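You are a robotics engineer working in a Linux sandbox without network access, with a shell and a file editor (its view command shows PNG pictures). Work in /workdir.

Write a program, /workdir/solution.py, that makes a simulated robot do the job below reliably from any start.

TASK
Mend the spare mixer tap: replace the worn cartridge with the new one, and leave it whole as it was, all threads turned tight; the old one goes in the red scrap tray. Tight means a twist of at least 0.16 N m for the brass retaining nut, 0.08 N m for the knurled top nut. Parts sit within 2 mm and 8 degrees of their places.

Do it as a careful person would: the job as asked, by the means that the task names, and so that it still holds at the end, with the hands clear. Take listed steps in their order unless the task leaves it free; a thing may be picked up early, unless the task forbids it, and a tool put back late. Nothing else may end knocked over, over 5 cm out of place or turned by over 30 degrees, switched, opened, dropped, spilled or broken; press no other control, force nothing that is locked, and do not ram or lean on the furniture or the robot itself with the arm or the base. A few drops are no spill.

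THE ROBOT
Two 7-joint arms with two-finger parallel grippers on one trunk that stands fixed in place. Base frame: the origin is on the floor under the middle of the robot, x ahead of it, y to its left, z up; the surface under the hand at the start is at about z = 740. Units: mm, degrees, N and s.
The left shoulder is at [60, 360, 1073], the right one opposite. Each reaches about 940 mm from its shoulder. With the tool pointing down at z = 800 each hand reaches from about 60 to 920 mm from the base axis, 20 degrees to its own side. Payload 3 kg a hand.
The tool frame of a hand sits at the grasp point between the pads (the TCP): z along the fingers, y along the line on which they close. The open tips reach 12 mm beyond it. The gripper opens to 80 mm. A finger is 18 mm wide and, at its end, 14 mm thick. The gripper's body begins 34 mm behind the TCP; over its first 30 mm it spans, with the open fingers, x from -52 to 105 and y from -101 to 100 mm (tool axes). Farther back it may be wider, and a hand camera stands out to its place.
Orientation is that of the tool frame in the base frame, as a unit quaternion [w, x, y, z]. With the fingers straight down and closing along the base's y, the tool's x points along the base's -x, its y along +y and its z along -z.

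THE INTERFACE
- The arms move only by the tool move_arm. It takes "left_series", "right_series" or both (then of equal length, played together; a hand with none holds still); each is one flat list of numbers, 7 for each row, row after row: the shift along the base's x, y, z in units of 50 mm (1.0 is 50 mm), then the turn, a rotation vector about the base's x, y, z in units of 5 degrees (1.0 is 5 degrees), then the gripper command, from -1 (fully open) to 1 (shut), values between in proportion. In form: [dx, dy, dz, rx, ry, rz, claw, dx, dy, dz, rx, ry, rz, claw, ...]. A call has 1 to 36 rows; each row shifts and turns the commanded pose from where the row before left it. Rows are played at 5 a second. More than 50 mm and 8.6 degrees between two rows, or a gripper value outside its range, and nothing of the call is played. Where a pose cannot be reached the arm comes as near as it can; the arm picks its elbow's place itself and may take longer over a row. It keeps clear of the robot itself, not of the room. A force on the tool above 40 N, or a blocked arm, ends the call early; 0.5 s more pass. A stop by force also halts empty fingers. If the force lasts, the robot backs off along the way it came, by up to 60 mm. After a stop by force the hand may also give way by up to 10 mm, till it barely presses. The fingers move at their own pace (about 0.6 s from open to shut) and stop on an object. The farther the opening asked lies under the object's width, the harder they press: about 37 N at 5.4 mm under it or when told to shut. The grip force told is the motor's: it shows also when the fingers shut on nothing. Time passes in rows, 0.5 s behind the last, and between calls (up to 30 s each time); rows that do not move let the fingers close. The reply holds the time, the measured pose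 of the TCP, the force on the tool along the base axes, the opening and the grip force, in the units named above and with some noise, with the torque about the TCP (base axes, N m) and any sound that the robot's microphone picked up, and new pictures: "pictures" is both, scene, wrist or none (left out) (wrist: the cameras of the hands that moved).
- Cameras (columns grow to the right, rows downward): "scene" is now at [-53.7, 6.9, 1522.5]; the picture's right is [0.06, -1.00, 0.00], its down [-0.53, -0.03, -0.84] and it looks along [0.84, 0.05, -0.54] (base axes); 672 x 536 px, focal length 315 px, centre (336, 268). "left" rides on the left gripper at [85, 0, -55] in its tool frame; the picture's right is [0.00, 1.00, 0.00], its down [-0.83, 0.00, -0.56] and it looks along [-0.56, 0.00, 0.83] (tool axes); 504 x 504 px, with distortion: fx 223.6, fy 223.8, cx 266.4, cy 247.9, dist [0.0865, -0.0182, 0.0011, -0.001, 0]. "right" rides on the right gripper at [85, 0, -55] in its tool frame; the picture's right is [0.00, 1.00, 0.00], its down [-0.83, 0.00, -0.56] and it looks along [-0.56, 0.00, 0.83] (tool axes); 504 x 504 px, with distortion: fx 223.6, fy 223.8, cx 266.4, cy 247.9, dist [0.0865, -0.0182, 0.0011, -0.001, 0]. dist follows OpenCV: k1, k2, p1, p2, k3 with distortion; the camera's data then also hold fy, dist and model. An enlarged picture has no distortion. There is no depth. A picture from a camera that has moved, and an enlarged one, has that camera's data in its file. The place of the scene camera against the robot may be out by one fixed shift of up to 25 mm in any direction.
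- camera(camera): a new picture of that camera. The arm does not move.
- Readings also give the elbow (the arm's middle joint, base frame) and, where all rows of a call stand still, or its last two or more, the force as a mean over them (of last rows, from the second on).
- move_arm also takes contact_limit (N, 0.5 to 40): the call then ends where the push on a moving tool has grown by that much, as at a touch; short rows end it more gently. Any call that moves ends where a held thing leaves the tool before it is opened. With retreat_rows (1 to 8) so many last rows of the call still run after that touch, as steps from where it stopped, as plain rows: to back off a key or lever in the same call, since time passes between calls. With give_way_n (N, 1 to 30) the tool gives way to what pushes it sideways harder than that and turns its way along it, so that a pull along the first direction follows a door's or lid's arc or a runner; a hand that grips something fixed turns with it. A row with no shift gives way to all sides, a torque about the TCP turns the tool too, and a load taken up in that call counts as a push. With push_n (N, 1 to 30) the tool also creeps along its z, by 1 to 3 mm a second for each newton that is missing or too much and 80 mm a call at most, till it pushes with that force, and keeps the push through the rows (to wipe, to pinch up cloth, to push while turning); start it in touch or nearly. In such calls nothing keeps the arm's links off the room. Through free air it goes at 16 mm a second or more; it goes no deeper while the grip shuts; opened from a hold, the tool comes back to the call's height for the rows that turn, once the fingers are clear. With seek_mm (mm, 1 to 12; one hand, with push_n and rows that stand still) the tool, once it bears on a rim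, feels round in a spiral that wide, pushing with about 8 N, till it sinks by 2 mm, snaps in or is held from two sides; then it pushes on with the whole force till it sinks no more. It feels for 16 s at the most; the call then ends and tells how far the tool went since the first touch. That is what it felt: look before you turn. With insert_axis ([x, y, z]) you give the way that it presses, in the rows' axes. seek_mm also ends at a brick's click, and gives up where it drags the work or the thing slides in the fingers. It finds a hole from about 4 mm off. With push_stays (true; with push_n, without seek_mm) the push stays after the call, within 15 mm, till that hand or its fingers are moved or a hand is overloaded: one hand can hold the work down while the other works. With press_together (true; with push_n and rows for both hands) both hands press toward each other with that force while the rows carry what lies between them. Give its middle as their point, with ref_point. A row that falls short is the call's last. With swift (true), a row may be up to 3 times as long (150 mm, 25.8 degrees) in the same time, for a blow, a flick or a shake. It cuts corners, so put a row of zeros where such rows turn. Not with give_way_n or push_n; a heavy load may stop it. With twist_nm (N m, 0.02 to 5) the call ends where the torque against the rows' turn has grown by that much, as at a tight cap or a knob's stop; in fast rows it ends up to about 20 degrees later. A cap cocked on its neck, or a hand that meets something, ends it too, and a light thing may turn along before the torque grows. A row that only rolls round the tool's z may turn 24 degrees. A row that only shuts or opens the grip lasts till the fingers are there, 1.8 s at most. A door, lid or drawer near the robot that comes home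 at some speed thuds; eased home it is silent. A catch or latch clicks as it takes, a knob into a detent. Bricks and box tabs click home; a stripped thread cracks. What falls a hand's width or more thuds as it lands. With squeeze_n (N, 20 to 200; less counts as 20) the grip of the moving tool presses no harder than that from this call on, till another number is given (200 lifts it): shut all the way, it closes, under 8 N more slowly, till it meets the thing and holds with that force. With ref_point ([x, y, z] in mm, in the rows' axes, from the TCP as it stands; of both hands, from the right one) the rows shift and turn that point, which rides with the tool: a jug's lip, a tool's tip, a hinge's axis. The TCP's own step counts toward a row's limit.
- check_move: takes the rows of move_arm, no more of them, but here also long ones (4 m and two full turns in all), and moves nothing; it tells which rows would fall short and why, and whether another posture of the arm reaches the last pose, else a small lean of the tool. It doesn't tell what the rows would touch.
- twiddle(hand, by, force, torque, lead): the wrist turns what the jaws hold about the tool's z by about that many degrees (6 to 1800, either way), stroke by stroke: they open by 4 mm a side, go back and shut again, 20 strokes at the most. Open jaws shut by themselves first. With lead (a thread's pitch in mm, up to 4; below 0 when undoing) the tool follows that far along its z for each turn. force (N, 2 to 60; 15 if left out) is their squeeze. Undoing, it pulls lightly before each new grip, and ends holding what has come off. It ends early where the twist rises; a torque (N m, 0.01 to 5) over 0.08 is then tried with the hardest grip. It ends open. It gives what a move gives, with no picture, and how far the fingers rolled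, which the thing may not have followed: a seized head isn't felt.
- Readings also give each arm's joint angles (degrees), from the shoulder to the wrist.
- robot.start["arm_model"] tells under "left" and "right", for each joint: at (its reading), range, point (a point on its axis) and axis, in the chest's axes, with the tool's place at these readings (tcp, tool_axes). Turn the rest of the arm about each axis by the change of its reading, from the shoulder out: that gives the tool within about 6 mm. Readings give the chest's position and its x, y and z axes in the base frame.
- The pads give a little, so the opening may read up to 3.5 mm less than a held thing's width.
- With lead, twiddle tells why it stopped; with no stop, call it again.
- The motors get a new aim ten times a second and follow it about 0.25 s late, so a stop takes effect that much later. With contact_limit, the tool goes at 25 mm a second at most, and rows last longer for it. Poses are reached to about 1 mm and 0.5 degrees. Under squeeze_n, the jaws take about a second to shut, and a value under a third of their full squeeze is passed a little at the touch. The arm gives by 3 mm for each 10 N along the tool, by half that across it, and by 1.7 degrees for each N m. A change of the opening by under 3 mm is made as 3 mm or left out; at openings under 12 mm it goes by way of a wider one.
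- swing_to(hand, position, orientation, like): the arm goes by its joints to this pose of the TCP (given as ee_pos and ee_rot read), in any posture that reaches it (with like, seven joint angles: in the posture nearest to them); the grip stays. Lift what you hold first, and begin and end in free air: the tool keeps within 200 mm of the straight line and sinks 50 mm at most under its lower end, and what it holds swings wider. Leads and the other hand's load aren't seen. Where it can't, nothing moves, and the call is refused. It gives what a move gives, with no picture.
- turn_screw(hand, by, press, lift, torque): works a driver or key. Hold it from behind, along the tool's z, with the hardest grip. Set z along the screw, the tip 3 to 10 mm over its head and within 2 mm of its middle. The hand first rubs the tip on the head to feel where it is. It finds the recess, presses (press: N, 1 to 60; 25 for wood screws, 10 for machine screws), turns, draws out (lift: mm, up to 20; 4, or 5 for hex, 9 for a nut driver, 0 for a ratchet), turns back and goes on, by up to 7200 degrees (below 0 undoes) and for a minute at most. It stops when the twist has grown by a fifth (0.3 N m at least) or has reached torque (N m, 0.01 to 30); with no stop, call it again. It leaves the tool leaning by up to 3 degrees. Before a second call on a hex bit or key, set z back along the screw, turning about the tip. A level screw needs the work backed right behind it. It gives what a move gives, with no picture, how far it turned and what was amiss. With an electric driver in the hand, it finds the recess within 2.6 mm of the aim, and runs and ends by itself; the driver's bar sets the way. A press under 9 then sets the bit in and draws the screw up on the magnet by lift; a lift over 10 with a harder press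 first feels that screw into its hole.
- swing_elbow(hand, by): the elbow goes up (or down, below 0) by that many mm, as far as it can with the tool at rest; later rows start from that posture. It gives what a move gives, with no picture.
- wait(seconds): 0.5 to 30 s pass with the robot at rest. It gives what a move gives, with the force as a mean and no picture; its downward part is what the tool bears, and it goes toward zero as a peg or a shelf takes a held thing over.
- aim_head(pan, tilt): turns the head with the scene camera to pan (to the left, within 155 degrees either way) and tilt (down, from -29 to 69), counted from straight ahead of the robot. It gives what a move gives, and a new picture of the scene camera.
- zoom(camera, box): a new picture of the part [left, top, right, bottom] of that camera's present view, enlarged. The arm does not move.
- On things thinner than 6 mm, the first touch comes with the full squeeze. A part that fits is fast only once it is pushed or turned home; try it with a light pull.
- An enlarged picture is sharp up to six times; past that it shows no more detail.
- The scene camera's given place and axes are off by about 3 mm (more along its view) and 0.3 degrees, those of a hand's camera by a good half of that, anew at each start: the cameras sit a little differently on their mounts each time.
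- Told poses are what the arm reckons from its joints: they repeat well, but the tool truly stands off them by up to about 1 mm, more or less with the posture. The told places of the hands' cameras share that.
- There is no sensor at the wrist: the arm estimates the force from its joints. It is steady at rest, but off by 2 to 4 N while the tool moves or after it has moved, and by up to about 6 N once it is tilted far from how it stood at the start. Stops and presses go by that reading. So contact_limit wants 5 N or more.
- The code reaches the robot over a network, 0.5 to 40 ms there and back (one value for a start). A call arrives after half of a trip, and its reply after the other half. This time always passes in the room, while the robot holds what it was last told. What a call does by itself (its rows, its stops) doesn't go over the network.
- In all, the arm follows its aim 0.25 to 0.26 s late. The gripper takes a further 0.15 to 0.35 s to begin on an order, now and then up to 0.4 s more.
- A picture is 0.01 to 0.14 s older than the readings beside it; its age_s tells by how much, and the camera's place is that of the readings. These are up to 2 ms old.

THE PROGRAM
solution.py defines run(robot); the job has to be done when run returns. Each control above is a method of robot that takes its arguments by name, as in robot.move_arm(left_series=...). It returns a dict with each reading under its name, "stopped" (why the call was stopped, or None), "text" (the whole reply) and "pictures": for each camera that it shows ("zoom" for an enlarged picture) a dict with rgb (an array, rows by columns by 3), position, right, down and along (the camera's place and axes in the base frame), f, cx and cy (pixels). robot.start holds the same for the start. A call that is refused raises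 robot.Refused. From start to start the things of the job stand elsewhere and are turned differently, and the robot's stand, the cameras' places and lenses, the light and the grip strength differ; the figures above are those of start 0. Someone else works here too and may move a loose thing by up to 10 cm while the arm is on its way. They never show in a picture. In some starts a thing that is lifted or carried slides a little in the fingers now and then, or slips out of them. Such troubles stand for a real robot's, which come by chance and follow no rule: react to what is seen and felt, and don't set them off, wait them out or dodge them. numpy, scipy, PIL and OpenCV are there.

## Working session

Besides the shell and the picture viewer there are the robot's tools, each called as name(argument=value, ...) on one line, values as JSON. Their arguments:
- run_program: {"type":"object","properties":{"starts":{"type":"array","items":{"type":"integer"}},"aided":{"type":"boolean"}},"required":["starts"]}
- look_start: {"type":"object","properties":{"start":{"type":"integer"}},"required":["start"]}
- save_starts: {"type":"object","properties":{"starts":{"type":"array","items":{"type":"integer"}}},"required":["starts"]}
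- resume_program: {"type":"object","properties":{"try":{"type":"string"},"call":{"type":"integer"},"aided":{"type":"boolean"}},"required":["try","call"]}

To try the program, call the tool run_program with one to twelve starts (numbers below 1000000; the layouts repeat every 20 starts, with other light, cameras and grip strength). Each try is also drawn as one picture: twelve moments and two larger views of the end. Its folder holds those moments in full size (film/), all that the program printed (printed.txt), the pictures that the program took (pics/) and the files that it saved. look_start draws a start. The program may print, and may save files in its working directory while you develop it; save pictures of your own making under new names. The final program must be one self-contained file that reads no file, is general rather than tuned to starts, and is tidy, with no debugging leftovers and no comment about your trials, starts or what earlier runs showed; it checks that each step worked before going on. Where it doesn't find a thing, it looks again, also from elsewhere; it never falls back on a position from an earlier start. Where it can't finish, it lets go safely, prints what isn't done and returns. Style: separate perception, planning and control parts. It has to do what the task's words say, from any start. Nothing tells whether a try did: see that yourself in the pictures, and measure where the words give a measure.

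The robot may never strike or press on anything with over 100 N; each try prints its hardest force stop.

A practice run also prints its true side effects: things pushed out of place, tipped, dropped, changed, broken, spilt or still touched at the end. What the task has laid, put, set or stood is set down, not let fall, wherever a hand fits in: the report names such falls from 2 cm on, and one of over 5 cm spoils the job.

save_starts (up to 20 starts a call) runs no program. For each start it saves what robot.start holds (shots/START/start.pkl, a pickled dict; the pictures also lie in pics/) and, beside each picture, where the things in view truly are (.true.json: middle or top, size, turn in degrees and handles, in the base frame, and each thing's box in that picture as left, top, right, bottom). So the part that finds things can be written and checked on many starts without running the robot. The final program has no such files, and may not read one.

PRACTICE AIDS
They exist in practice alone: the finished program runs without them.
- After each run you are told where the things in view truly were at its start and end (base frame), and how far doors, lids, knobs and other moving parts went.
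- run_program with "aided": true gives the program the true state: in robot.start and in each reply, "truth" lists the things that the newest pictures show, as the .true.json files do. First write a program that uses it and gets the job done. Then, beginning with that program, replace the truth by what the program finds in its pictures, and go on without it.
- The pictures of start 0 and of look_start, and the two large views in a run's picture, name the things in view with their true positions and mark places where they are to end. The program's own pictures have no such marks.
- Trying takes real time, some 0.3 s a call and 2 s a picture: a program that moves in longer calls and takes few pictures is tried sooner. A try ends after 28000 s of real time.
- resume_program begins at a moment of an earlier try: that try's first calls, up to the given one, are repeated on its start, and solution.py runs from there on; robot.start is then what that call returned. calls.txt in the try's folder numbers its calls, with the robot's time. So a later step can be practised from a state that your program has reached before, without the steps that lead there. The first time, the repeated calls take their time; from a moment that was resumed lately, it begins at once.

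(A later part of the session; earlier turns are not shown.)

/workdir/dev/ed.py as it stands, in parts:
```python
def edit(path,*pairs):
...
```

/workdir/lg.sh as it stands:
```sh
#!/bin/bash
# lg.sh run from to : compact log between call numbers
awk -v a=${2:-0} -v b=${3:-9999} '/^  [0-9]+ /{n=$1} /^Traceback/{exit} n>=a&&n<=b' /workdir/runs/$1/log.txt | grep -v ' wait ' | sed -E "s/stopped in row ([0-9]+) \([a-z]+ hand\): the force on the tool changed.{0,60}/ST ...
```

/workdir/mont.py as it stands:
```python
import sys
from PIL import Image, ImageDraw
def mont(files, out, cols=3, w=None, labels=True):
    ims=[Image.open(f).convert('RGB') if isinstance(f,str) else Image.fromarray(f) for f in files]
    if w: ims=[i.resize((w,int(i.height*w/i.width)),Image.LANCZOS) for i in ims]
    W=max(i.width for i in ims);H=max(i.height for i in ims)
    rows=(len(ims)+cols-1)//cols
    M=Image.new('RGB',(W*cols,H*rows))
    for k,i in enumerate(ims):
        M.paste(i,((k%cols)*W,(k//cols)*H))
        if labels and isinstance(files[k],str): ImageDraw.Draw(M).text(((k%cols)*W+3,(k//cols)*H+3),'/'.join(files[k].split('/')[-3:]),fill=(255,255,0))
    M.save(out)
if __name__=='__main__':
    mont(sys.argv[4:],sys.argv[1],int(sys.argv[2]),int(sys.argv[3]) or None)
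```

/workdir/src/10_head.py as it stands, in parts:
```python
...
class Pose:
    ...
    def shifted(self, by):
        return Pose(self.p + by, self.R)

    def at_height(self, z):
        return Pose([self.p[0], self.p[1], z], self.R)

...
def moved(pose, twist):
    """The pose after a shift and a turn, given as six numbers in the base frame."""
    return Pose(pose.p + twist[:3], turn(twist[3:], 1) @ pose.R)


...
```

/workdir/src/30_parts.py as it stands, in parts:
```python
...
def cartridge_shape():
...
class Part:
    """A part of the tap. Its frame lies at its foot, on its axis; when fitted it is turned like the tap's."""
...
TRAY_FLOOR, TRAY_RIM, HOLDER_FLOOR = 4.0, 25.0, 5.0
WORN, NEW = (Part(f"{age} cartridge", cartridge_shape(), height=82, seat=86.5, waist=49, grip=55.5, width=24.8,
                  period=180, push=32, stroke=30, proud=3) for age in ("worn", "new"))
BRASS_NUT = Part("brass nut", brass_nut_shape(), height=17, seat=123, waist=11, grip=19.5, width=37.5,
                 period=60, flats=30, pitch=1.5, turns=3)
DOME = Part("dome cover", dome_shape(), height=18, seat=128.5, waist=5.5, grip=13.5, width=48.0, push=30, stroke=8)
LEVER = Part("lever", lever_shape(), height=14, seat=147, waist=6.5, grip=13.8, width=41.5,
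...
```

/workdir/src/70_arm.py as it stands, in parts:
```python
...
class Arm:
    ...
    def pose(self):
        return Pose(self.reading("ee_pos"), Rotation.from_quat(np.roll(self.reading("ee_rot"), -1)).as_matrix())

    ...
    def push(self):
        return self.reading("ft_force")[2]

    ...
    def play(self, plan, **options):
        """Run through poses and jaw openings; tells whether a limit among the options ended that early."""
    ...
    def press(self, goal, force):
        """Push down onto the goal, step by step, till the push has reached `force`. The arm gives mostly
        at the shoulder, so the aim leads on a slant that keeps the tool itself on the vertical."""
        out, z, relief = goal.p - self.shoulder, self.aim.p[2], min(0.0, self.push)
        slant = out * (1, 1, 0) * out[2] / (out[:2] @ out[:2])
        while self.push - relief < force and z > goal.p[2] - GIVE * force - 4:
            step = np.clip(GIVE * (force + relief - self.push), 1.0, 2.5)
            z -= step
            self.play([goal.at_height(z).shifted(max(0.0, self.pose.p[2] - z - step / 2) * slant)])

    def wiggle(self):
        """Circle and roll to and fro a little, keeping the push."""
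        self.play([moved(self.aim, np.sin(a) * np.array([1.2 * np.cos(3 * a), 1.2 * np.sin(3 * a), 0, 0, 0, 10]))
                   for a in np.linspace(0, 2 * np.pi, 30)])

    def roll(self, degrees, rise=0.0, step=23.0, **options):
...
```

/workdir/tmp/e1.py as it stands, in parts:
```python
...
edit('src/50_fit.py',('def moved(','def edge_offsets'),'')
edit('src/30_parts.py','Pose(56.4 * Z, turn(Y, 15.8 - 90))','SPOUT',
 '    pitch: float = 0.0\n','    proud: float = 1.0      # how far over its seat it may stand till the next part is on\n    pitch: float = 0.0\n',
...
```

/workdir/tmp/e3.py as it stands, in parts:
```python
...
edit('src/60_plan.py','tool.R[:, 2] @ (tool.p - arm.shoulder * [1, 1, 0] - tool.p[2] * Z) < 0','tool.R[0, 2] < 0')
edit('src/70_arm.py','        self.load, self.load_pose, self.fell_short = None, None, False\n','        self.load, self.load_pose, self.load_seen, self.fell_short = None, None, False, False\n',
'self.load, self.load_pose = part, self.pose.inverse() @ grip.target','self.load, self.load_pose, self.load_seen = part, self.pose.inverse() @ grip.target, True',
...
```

resume_program(try="036_start48", call=353, aided=true)

```text
start 48: the program ran to its end; ended at 1030 s after 100 calls; force stops 0; side effects: bt worn is still touched; picture: runs/048_start48/film.png
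truly, at the start (base frame, mm): spare mixer tap middle [687.0, 71.0, 813.0], turned -92.0 degrees; new cartridge middle [711.0, 341.0, 795.0], turned -88.0 degrees; tap lever middle [666.0, 72.0, 906.0], turned -92.0 degrees; dome cover middle [698.0, 70.0, 886.0], turned -92.0 degrees; knurled top nut middle [698.0, 70.0, 917.0], turned -92.0 degrees; red scrap tray top [703.0, -237.0, 753.0], turned -105.0 degrees; scrap tray middle [703.0, -237.0, 762.0], turned -105.0 degrees; spares tray middle [711.0, 341.0, 758.0], turned -88.0 degrees
truly, at the end (base frame, mm): spare mixer tap middle [687.0, 71.0, 813.0], turned -92.0 degrees; new cartridge middle [711.0, 341.0, 795.0], turned -88.0 degrees; tap lever middle [432.0, 2.0, 761.0], turned -89.0 degrees; brass retaining nut middle [493.0, -92.0, 758.0], turned -92.0 degrees; dome cover middle [512.0, 314.0, 758.0], turned -93.0 degrees; knurled top nut middle [503.0, 200.0, 756.0], turned -90.0 degrees; worn cartridge middle [691.0, -236.0, 815.0], turned -91.0 degrees; red scrap tray top [703.0, -237.0, 753.0], turned -105.0 degrees; scrap tray middle [703.0, -237.0, 762.0], turned -105.0 degrees; leaflet middle [931.0, 81.0, 882.0], turned -93.0 degrees
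0 10 10 ([683.0, -237.0, 794.0], -89.0, 10) [-0.1  0.3 -1.  -0.   0.   0.3] ([682.0, -238.0, 794.0], -90.0, 11)
1 15 15 ([682.0, -237.0, 794.0], -89.0, 13) [ 0.3  0.1  2.1  0.2  0.1 -0.2] ([682.0, -237.0, 794.0], -89.0, 11)
2 20 20 ([684.0, -238.0, 794.0], -89.0, 20) [ 0.2 -0.8  2.7 -0.2 -0.2  0.2] ([709.0, -238.0, 794.0], -90.0, 11)
3 25 25 ([690.0, -236.0, 795.0], -89.0, 26) [ 0.1  1.1  0.1  0.1 -0.1  0.1] ([719.0, -237.0, 794.0], -91.0, 11)
4 25 25 ([689.0, -237.0, 795.0], -90.0, 25) [ 0.6  0.5  0.2  0.1 -0.4  0. ] ([718.0, -237.0, 794.0], -89.0, 11)
5 30 30 ([690.0, -237.0, 794.0], -91.0, 30) [-0.4 -0.3 -1.4  0.   0.1 -0.1] ([723.0, -238.0, 794.0], -89.0, 11)
6 30 30 ([691.0, -238.0, 794.0], -90.0, 30) [ 1.1 -1.  -0.3 -0.3  0.1 -0.2] ([722.0, -238.0, 794.0], -88.0, 11)
7 33 33 ([691.0, -237.0, 794.0], -90.0, 33) [-0.2 -0.2 -1.2  0.3 -0.   0.2] ([724.0, -236.0, 794.0], -88.0, 11)
l, step, turn_step=3.0), contact_limit=limit)
           ~~~~~~~~~^^^^^^^^^^^^^^^^^^^^^^^^^^^^^^^^^^^^^^^^^^^^^^^^^^^^^^^^^^^^^^^^
  File "solution.py", line 1277, in play
    raise OutOfReach(f"the {self.side} arm fell short of its goal")
<run_path>.OutOfReach: the right arm fell short of its goal
```

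```bash
cd /workdir && W=150 ./lg.sh 036_start48 370 398 | cut -c1-150; grep -n 'passed its limit' runs/036_start4[3578]/log.txt runs/036_start62/log.txt | grep -v '!' | sed -E 's/runs.036_//; s/yaw.*F /F /; s/the force on the tool passed its limit//' | cut -c1-170
```

```text
 370 l n1 t 936.3 [697.2 70.3 917.7] yaw -1.5 tilt 0.3 q7 25.2 F [-1.3, 2.0, -0.1] Tz -0.09 w 24.8 g 37.1 
 371 l n1 t 937.0 [697.3 70.2 915.7] yaw -1.5 tilt 0.3 q7 25.2 F [-0.1, 1.5, 0.7] Tz -0.07 w 24.8 g 37.1 
 372 l n1 t 937.7 [697.3 70.2 915.6] yaw -1.5 tilt 0.3 q7 25.2 F [-1.8, 2.4, 5.4] Tz -0.07 w 24.8 g 37.2 
 373 l n1 t 938.4 [697.1 70.3 913.8] yaw -1.6 tilt 0.2 q7 25.3 F [1.5, -0.2, 5.4] Tz -0.02 w 24.8 g 36.9 
 374 l n1 t 939.1 [697. 70.7 911.3] yaw -1.5 tilt 0.3 q7 25.4 F [1.9, 0.6, 4.6] Tz -0.03 w 24.8 g 36.9 
 375 l n1 t 939.8 [697. 70.7 909.6] yaw -1.5 tilt 0.3 q7 25.4 F [0.3, -0.4, 4.9] Tz -0.02 w 24.8 g 37.7 
 376 l n1 t 940.5 [697. 70.7 908. ] yaw -1.6 tilt 0.2 q7 25.4 F [0.4, 1.0, 6.5] Tz -0.11 w 24.8 g 36.9 
 377 l n1 t 941.2 [696.9 70.6 905.7] yaw -1.6 tilt 0.3 q7 25.4 F [-1.1, 1.2, 7.4] Tz -0.12 w 24.8 g 37.1 
 378 l n1 t 941.9 [697.1 71. 903.1] yaw -1.5 tilt 0.2 q7 25.4 F [1.4, 1.4, 7.0] Tz -0.19 w 24.8 g 36.8 
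 379 l n1 t 942.6 [696.8 70.6 901.2] yaw -1.5 tilt 0.2 q7 25.5 F [-0.6, 0.8, 7.5] Tz -0.1 w 24.8 g 36.6 
 380 l n1 t 943.3 [696.8 70.7 897.6] yaw -1.5 tilt 0.3 q7 25.5 F [1.7, 1.5, 6.3] Tz -0.1 w 24.8 g 37.1 
 381 l n1 t 944.0 [697.1 70.6 895.7] yaw -1.5 tilt 0.3 q7 25.5 F [0.8, 1.0, 6.5] Tz 0.01 w 24.8 g 36.9 
 382 l n1 t 944.7 [697.4 70.7 892.7] yaw -1.5 tilt 0.3 q7 25.5 F [-0.8, 2.0, 8.6] Tz -0.13 w 24.8 g 36.6 
 383 l n1 t 945.4 [697.2 70.6 890.7] yaw -1.5 tilt 0.3 q7 25.6 F [-0.2, 2.3, 7.1] Tz -0.19 w 24.8 g 36.8 
 384 l n1 t 946.1 [696.9 70.6 890.2] yaw -1.5 tilt 0.1 q7 25.6 F [1.6, 1.3, 10.2] Tz -0.32 w 24.8 g 37.0 
 385 l n1 t 946.8 [696.9 70.6 890.2] yaw -1.5 tilt 0.1 q7 25.6 F [-0.1, 2.4, 15.7] Tz -0.32 w 24.8 g 37.0 
 386 l n1 t 947.5 [696.9 70.6 890.2] yaw -1.5 tilt 0.2 q7 25.6 F [-1.7, 3.1, 19.2] Tz -0.34 w 24.8 g 37.0 
 387 l n1 t 948.2 [696.9 70.6 890.2] yaw -1.5 tilt 0.3 q7 25.6 F [0.3, 1.5, 23.0] Tz -0.31 w 24.8 g 36.5 
 388 l n1 t 948.9 [697. 70.5 890.1] yaw -1.5 tilt 0.5 q7 25.7 F [1.6, 1.8, 26.1] Tz -0.32 w 24.8 g 36.8 
 389 l n1 t 949.6 [697. 70.5 890. ] yaw -1.6 tilt 0.5 q7 25.5 F [2.3, -2.0, 28.9] Tz -0.24 w 24.8 g 37.3 
 390 l n1 t 950.3 [696.6 70.6 890. ] yaw -1.6 tilt 0.5 q7 25.6 F [2.4, 4.9, 32.4] Tz -0.07 w 24.8 g 37.3 
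 391 l n30 t 950.9 [696.7 70.8 890. ] yaw -1.5 tilt 0.2 q7 25.6 F [-1.6, 1.2, -0.4] Tz -0.28 w 24.8 g 37.2 [stopped in row 1 (left hand): the force on
 = put [-0.82 0.56 -0.33]
! install new cartridge the left arm was stopped in row 1 (left hand): the force on the tool passed its limit at 41 N (the readings are from after the
> free_hands 
 392 r n1 t 951.8 [419.5 -419.2 1090.2] yaw 0.1 tilt 0.2 q7 -16.3 F [-0.2, -0.8, 1.2] Tz 0.16 w 79.8 g 0.1 
 393 l n19 cl: 10 t 956.1 [697.9 70.7 952. ] yaw -1.5 tilt 0.5 q7 25.2 F [1.0, 1.8, -1.8] Tz -0.21 w 24.8 g 36.7 
 #395 held_pose<check_load score 0.68 [699.35 70.39 896.71] yaw -2.1 tilt 0.9 
 #396 held_pose<check_load score 0.63 [699.51 70.44 896.41] yaw -3.0 tilt 0.7 
 = held new cartridge [-1.44 -0.05 54.8 ] [-0.11 -0.58 -0.65]
> install new cartridge
 397 l n1 t 958.1 [697.6 70.7 953.7] yaw -2.5 tilt 0.5 q7 24.2 F [0.3, 0.7, -0.6] Tz -0.18 w 24.8 g 37.5 
 #399 measure_stand<find_tap score 0.72 [698.11 70.19 748.89] yaw -2.7 tilt 0.0 
 #400 held_pose<check_load score 0.69 [699.32 70.37 898.67] yaw -3.0 tilt 0.9 
 #401 held_pose<check_load score 0.61 [699.17 70.4 899.04] yaw -2.2 tilt 1.2 
 = held new cartridge [-1.4 -0.04 54.84] [-0.12 -0.53 -0.44]
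start43/log.txt:621:  515 move l n11 {'contact_limit': 10} t 831.1 [332.   24.7 776.3] F [0.0, 1.5, 4.4] Tz -0.26 w 69.0 g 0.0 ['stopped in row 3 (left hand):  at 43 N (t
start43/log.txt:637:  522 move l n2  t 839.1 [336.3  26.2 778.6] F [1.4, 2.0, 4.5] Tz -0.28 w 80.0 g 0.2 ['stopped in row 2 (left hand):  at 46 N (the readings are from a
start45/log.txt:307:  265 move l n30  t 392.6 [814.9 114.1 883.3] F [-3.9, -0.1, 4.1] Tz 0.23 w 24.8 g 36.1 ['stopped in row 5 (left hand):  at 40 N (the readings are fro
start47/log.txt:291:  258 move l n30  t 385.5 [684.3  99.7 878.2] F [-3.5, 0.3, 1.6] Tz 0.07 w 24.4 g 42.7 ['stopped in row 6 (left hand):  at 42 N (the readings are from
start47/log.txt:340:  299 move l n30  t 428.9 [683.9  99.9 878.1] F [-3.1, 0.3, -0.2] Tz -0.03 w 24.4 g 43.4 ['stopped in row 7 (left hand):  at 40 N (the readings are fr
start47/log.txt:391:  342 move l n30  t 472.8 [683.5  99.4 878.3] F [-3.1, 1.2, -0.4] Tz 0.05 w 24.7 g 44.0 ['stopped in row 4 (left hand):  at 40 N (the readings are fro
start47/log.txt:440:  383 move l n30  t 515.8 [683.6 100.  878.2] F [-1.0, 0.9, 0.2] Tz -0.13 w 24.4 g 43.8 ['stopped in row 7 (left hand):  at 40 N (the readings are fro
start47/log.txt:490:  425 move l n30  t 562.3 [682.9  99.5 878.2] F [-3.1, 1.2, 0.8] Tz -0.04 w 24.6 g 44.1 ['stopped in row 20 (left hand):  at 40 N (the readings are fr
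start47/log.txt:539:  466 move l n30  t 607.3 [682.7  99.6 878.5] F [-1.4, 0.5, -0.3] Tz -0.17 w 24.4 g 44.0 ['stopped in row 17 (left hand):  at 40 N (the readings are f
start47/log.txt:588:  507 move l n30  t 650.1 [683.  100.4 878.1] F [-3.4, -0.8, 0.2] Tz -0.01 w 24.4 g 44.1 ['stopped in row 6 (left hand):  at 43 N (the readings are fr
start47/log.txt:640:  550 move l n30  t 694.6 [682.9  99.6 878.3] F [-1.0, -0.4, -1.2] Tz -0.08 w 24.4 g 43.8 ['stopped in row 6 (left hand):  at 40 N (the readings are f
start47/log.txt:691:  593 move l n30  t 738.3 [684.1  99.8 878.1] F [-3.8, 1.6, -3.0] Tz 0.15 w 24.4 g 43.8 ['stopped in row 5 (left hand):  at 40 N (the readings are fro
start47/log.txt:740:  634 move l n30  t 781.5 [684.   99.7 878.2] F [-4.9, 1.1, -4.1] Tz 0.14 w 24.4 g 43.9 ['stopped in row 7 (left hand):  at 40 N (the readings are fro
start47/log.txt:826:  699 move l n30  t 858.6 [682.4  99.5 878.3] F [-2.9, 0.4, 0.5] Tz 0.03 w 24.7 g 43.6 ['stopped in row 15 (left hand):  at 40 N (the readings are fro
start47/log.txt:877:  742 move l n30  t 903.0 [684.1  99.7 878.4] F [-0.9, 0.1, -1.0] Tz -0.03 w 24.4 g 44.1 ['stopped in row 6 (left hand):  at 40 N (the readings are fr
start48/log.txt:472:  391 move l n30  t 950.9 [696.7  70.8 890. ] F [-1.6, 1.2, -0.4] Tz -0.28 w 24.8 g 37.2 ['stopped in row 1 (left hand):  at 41 N (the readings are fr
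start48/log.txt:509:  422 move l n1  t 976.9 [696.4  70.  889.9] F [1.4, 2.3, -1.8] Tz -0.14 w 24.8 g 36.9 ['stopped in row 1 (left hand):  at 40 N (the readings are from
start48/log.txt:546:  453 move l n1  t 1003.0 [696.7  70.6 890.1] F [-1.6, 1.3, 1.3] Tz -0.06 w 24.8 g 36.8 ['stopped in row 1 (left hand):  at 40 N (the readings are fro
start48/log.txt:648:  543 move l n30  t 1108.5 [699.1  70.7 890. ] F [-0.5, 2.5, 1.0] Tz -0.19 w 24.6 g 37.0 ['stopped in row 10 (left hand):  at 40 N (the readings are f
start48/log.txt:682:  571 move l n1  t 1133.5 [698.1  70.8 889.9] F [-3.6, 2.4, 1.8] Tz -0.1 w 24.6 g 37.4 ['stopped in row 1 (left hand):  at 40 N (the readings are from
start48/log.txt:741:  623 move l n30  t 1190.8 [697.6  70.5 890. ] F [-1.5, 3.2, 0.6] Tz 0.03 w 24.8 g 37.2 ['stopped in row 4 (left hand):  at 40 N (the readings are fro
start48/log.txt:782:  658 move l n30  t 1222.4 [697.5  70.1 890. ] F [-2.3, 1.7, 1.4] Tz -0.08 w 24.4 g 37.2 ['stopped in row 17 (left hand):  at 44 N (the readings are f
start48/log.txt:822:  692 move l n30  t 1254.2 [695.5  70.  890.2] F [2.6, 0.4, 14.5] Tz -0.05 w 24.6 g 37.6 ['stopped in row 19 (left hand):  at 54 N (the readings are f
start48/log.txt:1042:  857 move l n1 {'squeeze_n': 200} t 1885.4 [518.9 699.9 759.8] F [2.0, 2.9, 0.1] Tz -0.1 w 18.9 g 3.6 ['stopped in row 1 (left hand):  at 111 N (the
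start48/log.txt:1143:  946 move l n30  t 2009.6 [699.1  71.  889.9] F [-2.5, -0.3, 3.4] Tz 0.08 w 24.4 g 36.9 ['stopped in row 6 (left hand):  at 42 N (the readings are f
start62/log.txt:443:  374 move l n1  t 769.3 [808.7 134.7 880.6] F [-2.9, -0.2, 2.0] Tz 0.15 w 24.9 g 34.3 ['stopped in row 1 (left hand):  at 40 N (the readings are from
start62/log.txt:493:  416 move l n1  t 812.2 [808.9 135.2 880.7] F [-1.9, -0.5, 1.3] Tz 0.14 w 24.9 g 34.4 ['stopped in row 1 (left hand):  at 40 N (the readings are from
start62/log.txt:542:  457 move l n1  t 854.1 [809.2 135.  880.6] F [-1.7, 0.2, 1.0] Tz 0.03 w 24.9 g 33.7 ['stopped in row 1 (left hand):  at 40 N (the readings are from 
start62/log.txt:591:  498 move l n1  t 895.2 [809.4 135.  880.4] F [-3.4, 1.3, 3.1] Tz 0.09 w 24.9 g 33.7 ['stopped in row 1 (left hand):  at 40 N (the readings are from 
start62/log.txt:640:  539 move l n1  t 936.8 [809.  134.7 880.5] F [-4.8, 0.2, 3.5] Tz 0.28 w 24.9 g 34.2 ['stopped in row 1 (left hand):  at 40 N (the readings are from 
start62/log.txt:692:  583 move l n30  t 982.9 [809.3 135.1 880.2] F [-3.0, 0.1, 3.5] Tz 0.21 w 24.5 g 33.8 ['stopped in row 17 (left hand):  at 40 N (the readings are fro
start62/log.txt:742:  625 move l n1  t 1025.1 [808.1 135.1 880.4] F [-3.3, -0.6, 0.0] Tz 0.25 w 24.9 g 33.6 ['stopped in row 1 (left hand):  at 40 N (the readings are fro
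start62/log.txt:794:  669 move l n30  t 1071.7 [808.  134.5 880.3] F [-4.5, 0.1, 1.9] Tz 0.12 w 24.9 g 33.7 ['stopped in row 19 (left hand):  at 44 N (the readings are fr
start62/log.txt:846:  713 move l n30  t 1115.7 [809.5 134.7 880.4] F [-3.0, 1.8, 4.7] Tz 0.25 w 24.9 g 33.6 ['stopped in row 2 (left hand):  at 40 N (the readings are fro
start62/log.txt:896:  755 move l n1  t 1157.9 [808.5 134.9 880.5] F [-3.9, -0.7, 0.6] Tz -0.07 w 24.9 g 34.2 ['stopped in row 1 (left hand):  at 40 N (the readings are fr
start62/log.txt:946:  797 move l n1  t 1199.2 [809.5 135.  880.5] F [-5.3, -0.4, -2.0] Tz 0.21 w 24.9 g 33.8 ['stopped in row 1 (left hand):  at 40 N (the readings are fr
start62/log.txt:996:  839 move l n30  t 1244.5 [807.6 134.5 880.4] F [-4.1, 1.9, 3.2] Tz -0.07 w 24.7 g 34.6 ['stopped in row 18 (left hand):  at 40 N (the readings are f
start62/log.txt:1047:  882 move l n30  t 1292.6 [808.9 135.  880.5] F [-3.4, 1.9, 0.1] Tz 0.22 w 24.5 g 34.4 ['stopped in row 30 (left hand):  at 44 N (the readings are f
start62/log.txt:1100:  926 move l n30  t 1336.6 [809.4 134.8 880.5] F [-4.0, 0.5, 0.4] Tz 0.12 w 24.9 g 33.8 ['stopped in row 4 (left hand):  at 40 N (the readings are fr
```

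```bash
cd /workdir && cat > tmp/ed1.py <<'EOF'
import sys; sys.path.insert(0,'dev')
from ed import edit
edit('src/30_parts.py',
 'period=180, push=32,','period=180, push=28,',
 'width=48.0, push=30,','width=48.0, push=27,',
 'WORN, NEW = (Part(f"{age} cartridge", cartridge_shape(), height=82, seat=86.5, waist=49, grip=55.5, width=24.8,\n                  period=180, push=28, stroke=30, proud=3) for age in ("worn", "new"))',
 'WORN, NEW = CARTRIDGES = [Part(f"{age} cartridge", cartridge_shape(), height=82, seat=86.5, waist=49, grip=55.5,\n                               width=24.8, period=180, push=28, stroke=30, proud=3) for age in ("worn", "new")]\nON_EDGE, ROCKS_BACK = 11.0, 34.0    # a cartridge\'s lean when it rests on its edge, and the most that it rights itself from')
edit('src/70_arm.py',
 '''            self.play([goal.at_height(z).shifted(max(0.0, self.pose.p[2] - z - step / 2) * slant)])
''','''            if self.play([goal.at_height(z).shifted(max(0.0, self.pose.p[2] - z - step / 2) * slant)], contact_limit=20):
                return
''',
 '''        """Circle and roll to and fro a little, keeping the push."""
        self.play([moved(self.aim, np.sin(a) * np.array([1.2 * np.cos(3 * a), 1.2 * np.sin(3 * a), 0, 0, 0, 10]))
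                   for a in np.linspace(0, 2 * np.pi, 30)])
''','''        """Circle and roll to and fro a little, keeping most of the push."""
        eased = self.aim.shifted((self.pose.p - self.aim.p) / 3)
        self.play([moved(eased, np.sin(a) * np.array([1.2 * np.cos(3 * a), 1.2 * np.sin(3 * a), 0, 0, 0, 10]))
                   for a in np.linspace(0, 2 * np.pi, 30)], contact_limit=20)
''')
EOF
python3 tmp/ed1.py; cat dev/ed.py; grep -v '^  [0-9]\|^    #' runs/036_start43/log.txt | cut -c1-170 | head -120
```

```text
def edit(path,*pairs):
    path='/workdir/'+path; s=open(path).read()
    for a,b in zip(pairs[::2],pairs[1::2]):
        if isinstance(a,tuple):
            assert s.count(a[0])==1,(s.count(a[0]),a[0]); i=s.index(a[0]); j=s.index(a[1],i) if a[1] else len(s); s=s[:i]+b+s[j:]
        else:
            assert s.count(a)==1,(s.count(a),a); s=s.replace(a,b)
    open(path,'w').write(s)
> survey 
> note_table 
> remove top nut
> take_off top nut
   = seat top nut [  0.72   0.17 160.63] yaw 0.1 tilt 0.0 tap [744.14 188.99 742.22] yaw -0.9 tilt 0.0
> set_down left 
   = held top nut [-0.91  0.01 16.05] [-0.11 -0.39 -0.  ]
> remove lever
> take_off lever
   = seat lever [  0.74   0.32 147.56] yaw -0.1 tilt 3.9 tap [744.17 189.04 741.97] yaw -0.9 tilt 0.0
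> set_down left 
   = held lever [-0.35  0.03 12.86] [-0.06 -0.05  0.2 ]
> remove dome cover
> take_off dome cover
   = seat dome cover [  0.57   0.13 127.96] yaw 0.1 tilt 0.0 tap [744.68 189.23 741.7 ] yaw -0.9 tilt 0.0
> set_down left 
DROP dome cover [548.  418.1 906. ]
! set_down left  the dome cover slipped out of the fingers
> free_hands 
> hunt dome cover
   truth [([397.0, 410.0, 752.0], -71.0, 180)]
   = examined [397.08 403.4  756.7 ] 0.81 [397.14 409.93 760.08] yaw 2.4 tilt 0.0 180
> remove dome cover
> remove brass nut
> take_off brass nut
   = seat brass nut [  0.01   0.01 123.  ] yaw -0.1 tilt 0.0 tap [744.65 189.25 741.81] yaw -1.0 tilt 0.0
> set_down left 
DROP brass nut [594.4 363.2 940.8]
! set_down left  the brass nut slipped out of the fingers
> free_hands 
> hunt brass nut
   truth [([605.0, 352.0, 751.0], -76.0, 0)]
   = examined [600.15 347.32 756.81] 0.87 [605.12 351.6  742.51] yaw 13.6 tilt 0.0 0
> remove brass nut
> scrap worn cartridge
> take_off worn cartridge
   = seat worn cartridge [-0.01 -0.03 86.48] yaw -0.0 tilt 0.0 tap [744.65 189.18 742.02] yaw -1.0 tilt 0.0
> set_down left 
   = held worn cartridge [-0.25 -0.09 55.65] [-0.24 -0.02  1.4 ]
> pick_up worn cartridge  
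   = grip right [540.77 -31.67 798.05] yaw 0.4 tilt 0.0 spin, lean [-0.  0.] open 44.8
   = grip right [540.04 -32.45 797.59] yaw -0.9 tilt 0.0 spin, lean [-0.  0.] open 44.8
> find_tray right
> set_down right 
   = held worn cartridge [-0.85 -0.   54.47] [-0.01 -0.42  1.41]
> find_tray right
> install new cartridge
> pick_up new cartridge  
   = grip left [746.17 451.47 802.83] yaw 0.1 tilt 0.0 spin, lean [-0.  0.] open 44.8
   = grip left [747.06 452.43 803.13] yaw 0.4 tilt 0.0 spin, lean [-0.  0.] open 44.8
   = held new cartridge [-0.17  0.24 55.02] [ 0.23 -0.12 -0.13]
   = put [ 0.1   0.61 -0.71]
   = seat new cartridge [ 0.42  0.38 87.76] yaw 3.4 tilt 0.0 tap [744.57 189.24 742.21] yaw -1.1 tilt 0.0
> install brass nut
> pick_up brass nut  
   = grip left [605.12 351.6  762.01] yaw 13.6 tilt 0.0 spin, lean [-0.  0.] open 57.5
   = grip left [605.36 351.76 762.27] yaw 13.6 tilt 0.0 spin, lean [-0.  0.] open 57.5
DROP brass nut [605.  351.6 942. ]
! find_tap  the brass nut slipped out of the fingers
> free_hands 
> hunt brass nut
   truth [([607.0, 353.0, 751.0], -76.0, 0)]
   = examined [601.85 348.59 757.21] 0.86 [605.84 352.34 743.18] yaw 13.7 tilt 0.0 0
> install brass nut
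> pick_up brass nut  
   = grip left [605.84 352.34 762.68] yaw 13.7 tilt 0.0 spin, lean [-0.  0.] open 57.5
   = grip left [606.19 352.36 762.28] yaw 13.6 tilt 0.0 spin, lean [0. 0.] open 57.5
   = held brass nut [ 0.44  0.   19.2 ] [-0.01  0.16  0.04]
   = put [ 0.06 -0.03  4.38]
   = seat brass nut [  0.02  -0.03 122.88] yaw -1.8 tilt 0.0 tap [744.67 189.21 742.1 ] yaw -1.2 tilt 0.0
> install dome cover
> pick_up dome cover  
   = grip right [396.44 409.17 758.45] yaw 47.4 tilt 15.0 spin, lean [ -45. -165.] open 68.0
   = grip right [398.52 408.89 757.93] yaw 52.2 tilt 15.0 spin, lean [ -50. -165.] open 68.0
> hand_over right
! hand_over right the right arm fell short of its goal
> free_hands 
   = held dome cover [-1.11 -0.01 -1.94] [ -70.6  -150.07    9.47]
> install dome cover
> hand_over right
! hand_over right the right arm fell short of its goal
> free_hands 
   = held dome cover [-1.12 -0.02 -1.94] [ -70.6  -150.08    9.47]
> install dome cover
> hand_over right
! check_load right the dome cover slipped out of the fingers
> free_hands 
> hunt dome cover
   truth [([397.0, 395.0, 752.0], -72.0, 180)]
   = examined [397.48 391.14 757.1 ] 0.79 [397.04 395.18 760.49] yaw 2.8 tilt 0.0 180
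> install dome cover
> pick_up dome cover  
   = grip right [396.08 394.78 758.85] yaw 22.8 tilt 15.0 spin, lean [ -20. -165.] open 68.0
   = grip right [397.91 394.27 758.34] yaw 22.6 tilt 15.0 spin, lean [ -20. -165.] open 68.0
> hand_over right
! hand_over right the right arm fell short of its goal
> free_hands 
   = held dome cover [-1.35 -0.05 -1.29] [ -28.48 -162.43    3.79]
> install dome cover
> hand_over right
DROP dome cover [408.3   7.3 981.1]
! hand_over right the dome cover slipped out of the fingers
> free_hands 
> hunt dome cover
   truth [([396.0, 40.0, 752.0], -85.0, 0)]
   = examined [396.    44.52 757.1 ] 0.61 [394.79  39.74 742.48] yaw -6.6 tilt 0.0 0
   = examined [716.05 -93.18 757.1 ] 0.34 [ 684.61 -122.17  768.22] yaw 20.0 tilt 88.1 88
   = examined [154.8  -10.56 757.1 ] 0.52 [177.28  20.57 738.69] yaw 1.0 tilt 71.0 71
   = examined [157.43 -64.63 757.1 ] 0.76 [176.36 -70.17 742.93] yaw -0.6 tilt 68.8 69
> install dome cover
> pick_up dome cover  
   = grip left [183.72 -70.28 748.24] yaw -0.6 tilt 33.8 spin, lean [ 0. 35.] open 68.0
   = grip left [183.72 -70.28 748.24] yaw -0.6 tilt 33.8 spin, lean [ 0. 35.] open 68.0
! pick_up dome cover   the fingers shut to 0.0 mm, which is not the dome cover
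> free_hands 
> install dome cover
> pick_up dome cover  
   = grip left [183.72 -70.28 748.24] yaw -0.6 tilt 33.8 spin, lean [ 0. 35.] open 68.0
! measure left dome cover  the dome cover is not where it was
> free_hands 
```

```bash
cd /workdir && grep -v '^  [0-9]\|^    #' runs/036_start43/log.txt | cut -c1-170 | sed -n '120,175p'; n=$(grep -n '> hand_over' runs/036_start43/log.txt | head -1 | cut -d: -f1); sed -n "$((n-3)),$((n+22))p" runs/036_start43/log.txt | cut -c1-260; ls runs/036_start43/o4[0-9]* | tr '\n' ' ' | sed 's/runs.036_start43.//g'
```

```text
> free_hands 
> hunt dome cover
   truth [([396.0, 40.0, 752.0], -85.0, 0)]
   = examined [393.25  43.5  757.1 ] 0.6 [394.53  40.09 742.82] yaw 1.0 tilt 0.0 0
! examine dome cover  the right arm fell short of its goal
   = examined [309.14   9.18 757.1 ] 0.68 [287.21  34.09 754.9 ] yaw -1.1 tilt 76.3 76
> install dome cover
> pick_up dome cover  
   = grip left [294.    33.95 759.93] yaw -1.1 tilt 21.3 spin, lean [-0. 55.] open 68.0
   = grip left [297.78  28.17 750.97] yaw -0.9 tilt 59.9 spin, lean [-0. 15.] open 68.0
! pick_up dome cover   the fingers met something on the way to the dome cover
> free_hands 
> install dome cover
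> pick_up dome cover  
   = grip left [297.78  28.17 750.97] yaw -0.9 tilt 59.9 spin, lean [-0. 15.] open 68.0
! measure left dome cover  the dome cover is not where it was
> free_hands 
! free_hands  the left arm was stopped in row 2 (left hand): the force on the tool passed its limit at 46 N (the readings are from after the stop); the commanded pose is 
> free_hands 
> hunt dome cover
   truth [([399.0, 40.0, 752.0], -86.0, 0)]
   = examined [396.98  41.6  757.1 ] 0.62 [397.08  40.86 742.91] yaw -13.5 tilt 0.0 0
> install dome cover
> pick_up dome cover  
   = grip left [397.08  40.86 756.41] yaw -23.5 tilt 0.0 spin, lean [-10.   0.] open 68.0
   = grip left [398.66  40.56 755.25] yaw -23.6 tilt 0.0 spin, lean [-10.   0.] open 68.0
   = held dome cover [ 0.65  0.04 13.16] [ 0.03  0.6  10.06]
   = put [ 0.32  0.23 -0.28]
   = seat dome cover [  0.56   0.   127.57] yaw 10.4 tilt 0.0 tap [744.49 189.24 742.06] yaw -1.2 tilt 0.0
> install lever
> pick_up lever  
   = grip left [542.46  71.53 756.34] yaw -0.5 tilt 0.0 spin, lean [0. 0.] open 61.5
   = grip left [542.48  71.45 756.02] yaw 0.0 tilt 0.0 spin, lean [0. 0.] open 61.5
   = held lever [ 0.25 -0.03 13.38] [-0.23  0.2  -0.04]
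   = put [0.01 0.21 0.1 ]
   = seat lever [  0.82   0.29 147.95] yaw 1.5 tilt 5.0 tap [744.3  189.23 741.77] yaw -1.2 tilt 0.0
> install top nut
> pick_up top nut  
   = grip left [546.08 312.04 756.74] yaw -0.9 tilt 0.0 spin, lean [-0.  0.] open 42.6
   = grip left [545.24 311.86 757.17] yaw -1.1 tilt 0.0 spin, lean [-0.  0.] open 42.6
   = held top nut [-0.51  0.1  15.49] [ 0.34 -0.96  0.06]
   = put [1.06 0.16 2.57]
   = seat top nut [  0.22  -0.06 160.77] yaw -0.3 tilt 0.0 tap [744.22 189.22 741.9 ] yaw -1.2 tilt 0.0
> stand_clear 
  354 move r n7 {'contact_limit': 10} t 531.4 [398.1 408.9 758.3] yaw 52.6 tilt 15.0 q7 23.8 F [0.0, -0.1, -0.6] Tz 0.27 w 69.0 g 0.0 
  355 move r n1 {'squeeze_n': 200} t 533.1 [398.2 408.9 758.4] yaw 52.6 tilt 15.1 q7 23.8 F [0.3, 0.1, -0.6] Tz 0.26 w 47.5 g 30.8 
  356 move r n13 {'contact_limit': 15} t 536.2 [398.6 409.2 780.3] yaw 52.6 tilt 15.1 q7 24.7 F [0.6, -0.7, -1.3] Tz 0.15 w 47.5 g 31.1 
> hand_over right
  357 move r n9  t 538.3 [398.1 409.2 876. ] yaw 52.6 tilt 15.1 q7 25.2 F [-0.1, -0.3, -0.9] Tz 0.13 w 47.5 g 30.8 ['right hand out of reach, approached as far as the arm can: row 8 (row 8: the arm would meet the other arm; sho']
! hand_over right the right arm fell short of its goal
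> free_hands 
  358 move l n1  t 540.2 [ 420.   420.4 1090.3] yaw -0.2 tilt 0.1 q7 4.0 F [0.3, 0.8, -1.3] Tz -0.2 w 79.5 g 0.0 
  359 wait l n0  t 541.2 [ 420.   420.3 1090.2] yaw -0.2 tilt 0.1 q7 4.0 F [0.3, 0.7, -1.2] Tz -0.21 w 79.5 g 0.1 
    #360 held_pose<check_load score 0.83 [398.35 409.74 877.96] yaw 2.2 tilt 0.2 (1 guesses 0.1s)
   = held dome cover [-1.11 -0.01 -1.94] [ -70.6  -150.07    9.47]
> install dome cover
> hand_over right
  361 move r n19  t 542.3 [398.3 396.1 878.8] yaw 51.6 tilt 14.6 q7 27.0 F [0.3, 0.0, 0.2] Tz 0.29 w 47.5 g 31.1 ['right hand out of reach, approached as far as the arm can: row 2 (row 2: the arm would meet the other arm; sho']
  362 move r n17  t 543.0 [398.3 396.1 878.7] yaw 51.6 tilt 14.7 q7 27.0 F [0.4, -0.1, 0.3] Tz 0.29 w 47.5 g 31.3 ['right hand out of reach, approached as far as the arm can: row 1 (row 1: the arm would meet the other arm; sho']
! hand_over right the right arm fell short of its goal
> free_hands 
  363 move l n2  t 544.0 [ 420.   420.3 1090.3] yaw -0.2 tilt 0.1 q7 4.0 F [0.2, 0.8, -1.3] Tz -0.2 w 79.5 g 0.0 
  364 wait l n0  t 545.0 [ 420.   420.3 1090.3] yaw -0.2 tilt 0.1 q7 4.0 F [0.4, 0.8, -1.4] Tz -0.2 w 79.5 g 0.0 
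    #365 held_pose<check_load score 0.83 [398.69 396.54 880.85] yaw 1.2 tilt 0.7 (1 guesses 0.1s)
   = held dome cover [-1.12 -0.02 -1.94] [ -70.6  -150.08    9.47]
> install dome cover
> hand_over right
  366 move r n3  t 546.4 [398.8 395.3 878.6] yaw 51.6 tilt 14.7 q7 27.1 F [-0.2, -1.0, 0.6] Tz 0.23 w 54.6 g 0.0 ['right hand out of reach, approached as far as the arm can: row 1 (row 1: the arm would meet the other arm; sho', 'heard: thud']
  367 swin r n0 {'hand': 'right', 'position': [420.0, -420.0, 1090.0], 'orientation': [6.123233995736766e-17, 0.0, 1.0, 0.0], 'like': [0, -12, 0, 130, 0, 60, 0]} t 550.0 [ 420.3 -420.3 1089.8] yaw 0.2 tilt 0.2 q7 -8.8 F [1.1, 1.1, 0.3] Tz 0.23 w 54.6 g 0.1 
  368 move r n16  t 553.7 [ 439.4  -10.1 1032. ] yaw -89.8 tilt 76.5 q7 66.6 F [-0.1, 1.6, 0.9] Tz 0.4 w 54.6 g 0.1 
o400_069.jpg o410_070.jpg o435_071.jpg o435_072.jpg o435_073.jpg o435_074.jpg o442_075.jpg o442_076.jpg o442_077.jpg o442_078.jpg o448_079.jpg o448_080.jpg o448_081.jpg o448_082.jpg o454_083.jpg o454_084.jpg o454_085.jpg o454_086.jpg o462_087.jpg o462_088.jpg o462_089.jpg o462_090.jpg o473_091.jpg o473_092.jpg o473_093.jpg o473_094.jpg o493_095.jpg o493_096.jpg o493_097.jpg o493_098.jpg 
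```

```bash
cd /workdir && grep -n '#4[3-9][0-9] ' runs/036_start43/log.txt | cut -c1-130 | sed -n '1,40p'; python3 mont.py tmp/m.png 4 400 runs/036_start43/o435_071.jpg runs/036_start43/o454_08[46].jpg runs/036_start43/o50*.jpg
```

```text
509:    #435 attempt<<genexpr> score 0.62 [394.59  39.68 742.54] yaw -6.5 tilt 1.3 (1 guesses 0.2s)
510:    #435 attempt<<genexpr> score 0.19 [396.17  40.2  765.28] yaw 169.7 tilt 87.4 (30 guesses 1.1s)
511:    #435 attempt<<genexpr> score 0.27 [392.44  40.39 758.05] yaw -1.8 tilt 1.8 (1 guesses 0.2s)
512:    #435 attempt<fit_stray score 0.32 [390.53  38.97 758.46] yaw 29.0 tilt 29.3 (364 guesses 12.5s)
519:    #442 attempt<<genexpr> score 0.13 [692.91 -78.93 736.78] yaw 0.6 tilt 3.9 (1 guesses 0.2s)
520:    #442 attempt<<genexpr> score 0.36 [ 684.36 -121.42  768.56] yaw 20.0 tilt 88.2 (30 guesses 1.1s)
521:    #442 attempt<<genexpr> score 0.10 [694.58 -86.94 758.42] yaw -1.4 tilt 1.5 (1 guesses 0.2s)
522:    #442 attempt<fit_stray score 0.23 [688.45 -99.93 718.68] yaw 19.4 tilt 75.1 (364 guesses 12.7s)
528:    #448 attempt<<genexpr> score 0.08 [146.34 -14.08 741.48] yaw -0.3 tilt 8.2 (1 guesses 0.2s)
529:    #448 attempt<<genexpr> score 0.24 [157.14  -8.9  772.21] yaw -0.0 tilt 86.4 (30 guesses 1.1s)
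530:    #448 attempt<<genexpr> score 0.11 [184.34  15.2  765.35] yaw 0.1 tilt 1.4 (1 guesses 0.2s)
531:    #448 attempt<fit_stray score 0.48 [175.95  20.07 742.02] yaw 0.2 tilt 71.4 (364 guesses 13.0s)
537:    #454 attempt<<genexpr> score 0.10 [149.52 -54.38 738.7 ] yaw 2.1 tilt 8.7 (1 guesses 0.2s)
538:    #454 attempt<<genexpr> score 0.25 [158.5  -50.11 771.87] yaw 0.4 tilt 87.9 (30 guesses 1.2s)
539:    #454 attempt<<genexpr> score 0.11 [187.57 -74.55 764.69] yaw -0.2 tilt 3.0 (1 guesses 0.2s)
540:    #454 attempt<fit_stray score 0.78 [179.28 -73.06 735.39] yaw -0.6 tilt 68.9 (364 guesses 13.3s)
548:    #462 fit_part<measure_loose score 0.17 [172.37 -75.66 742.66] yaw -0.5 tilt 68.8 (1 guesses 0.1s)
549:    #462 fit_part<measure_loose score 0.16 [172.94 -75.84 737.81] yaw -9.7 tilt 68.8 (21 guesses 0.2s)
550:    #462 fit_part<measure_loose score 0.14 [185.32 -77.17 746.89] yaw 177.6 tilt 68.8 (1 guesses 0.1s)
551:    #462 fit_part<measure_loose score 0.15 [201.54 -73.41 745.5 ] yaw -154.7 tilt 68.8 (21 guesses 0.2s)
566:    #473 fit_part<measure_loose score 0.18 [172.44 -78.32 744.95] yaw 0.7 tilt 68.8 (1 guesses 0.1s)
567:    #473 fit_part<measure_loose score 0.18 [172.38 -78.16 743.47] yaw -0.8 tilt 68.8 (21 guesses 0.2s)
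568:    #473 fit_part<measure_loose score 0.11 [183.79 -77.07 748.43] yaw 178.7 tilt 68.8 (1 guesses 0.0s)
569:    #473 fit_part<measure_loose score 0.15 [200.49 -75.25 752.72] yaw -154.1 tilt 68.8 (21 guesses 0.2s)
591:    #493 attempt<<genexpr> score 0.59 [394.05  40.09 742.88] yaw 1.5 tilt 2.4 (1 guesses 0.2s)
592:    #493 attempt<<genexpr> score 0.19 [391.12  41.94 766.33] yaw 177.4 tilt 88.7 (30 guesses 1.1s)
593:    #493 attempt<<genexpr> score 0.28 [392.04  39.58 758.41] yaw 0.3 tilt 2.6 (1 guesses 0.2s)
594:    #493 attempt<fit_stray score 0.30 [393.43  40.83 753.63] yaw -53.6 tilt 12.4 (364 guesses 12.2s)
```

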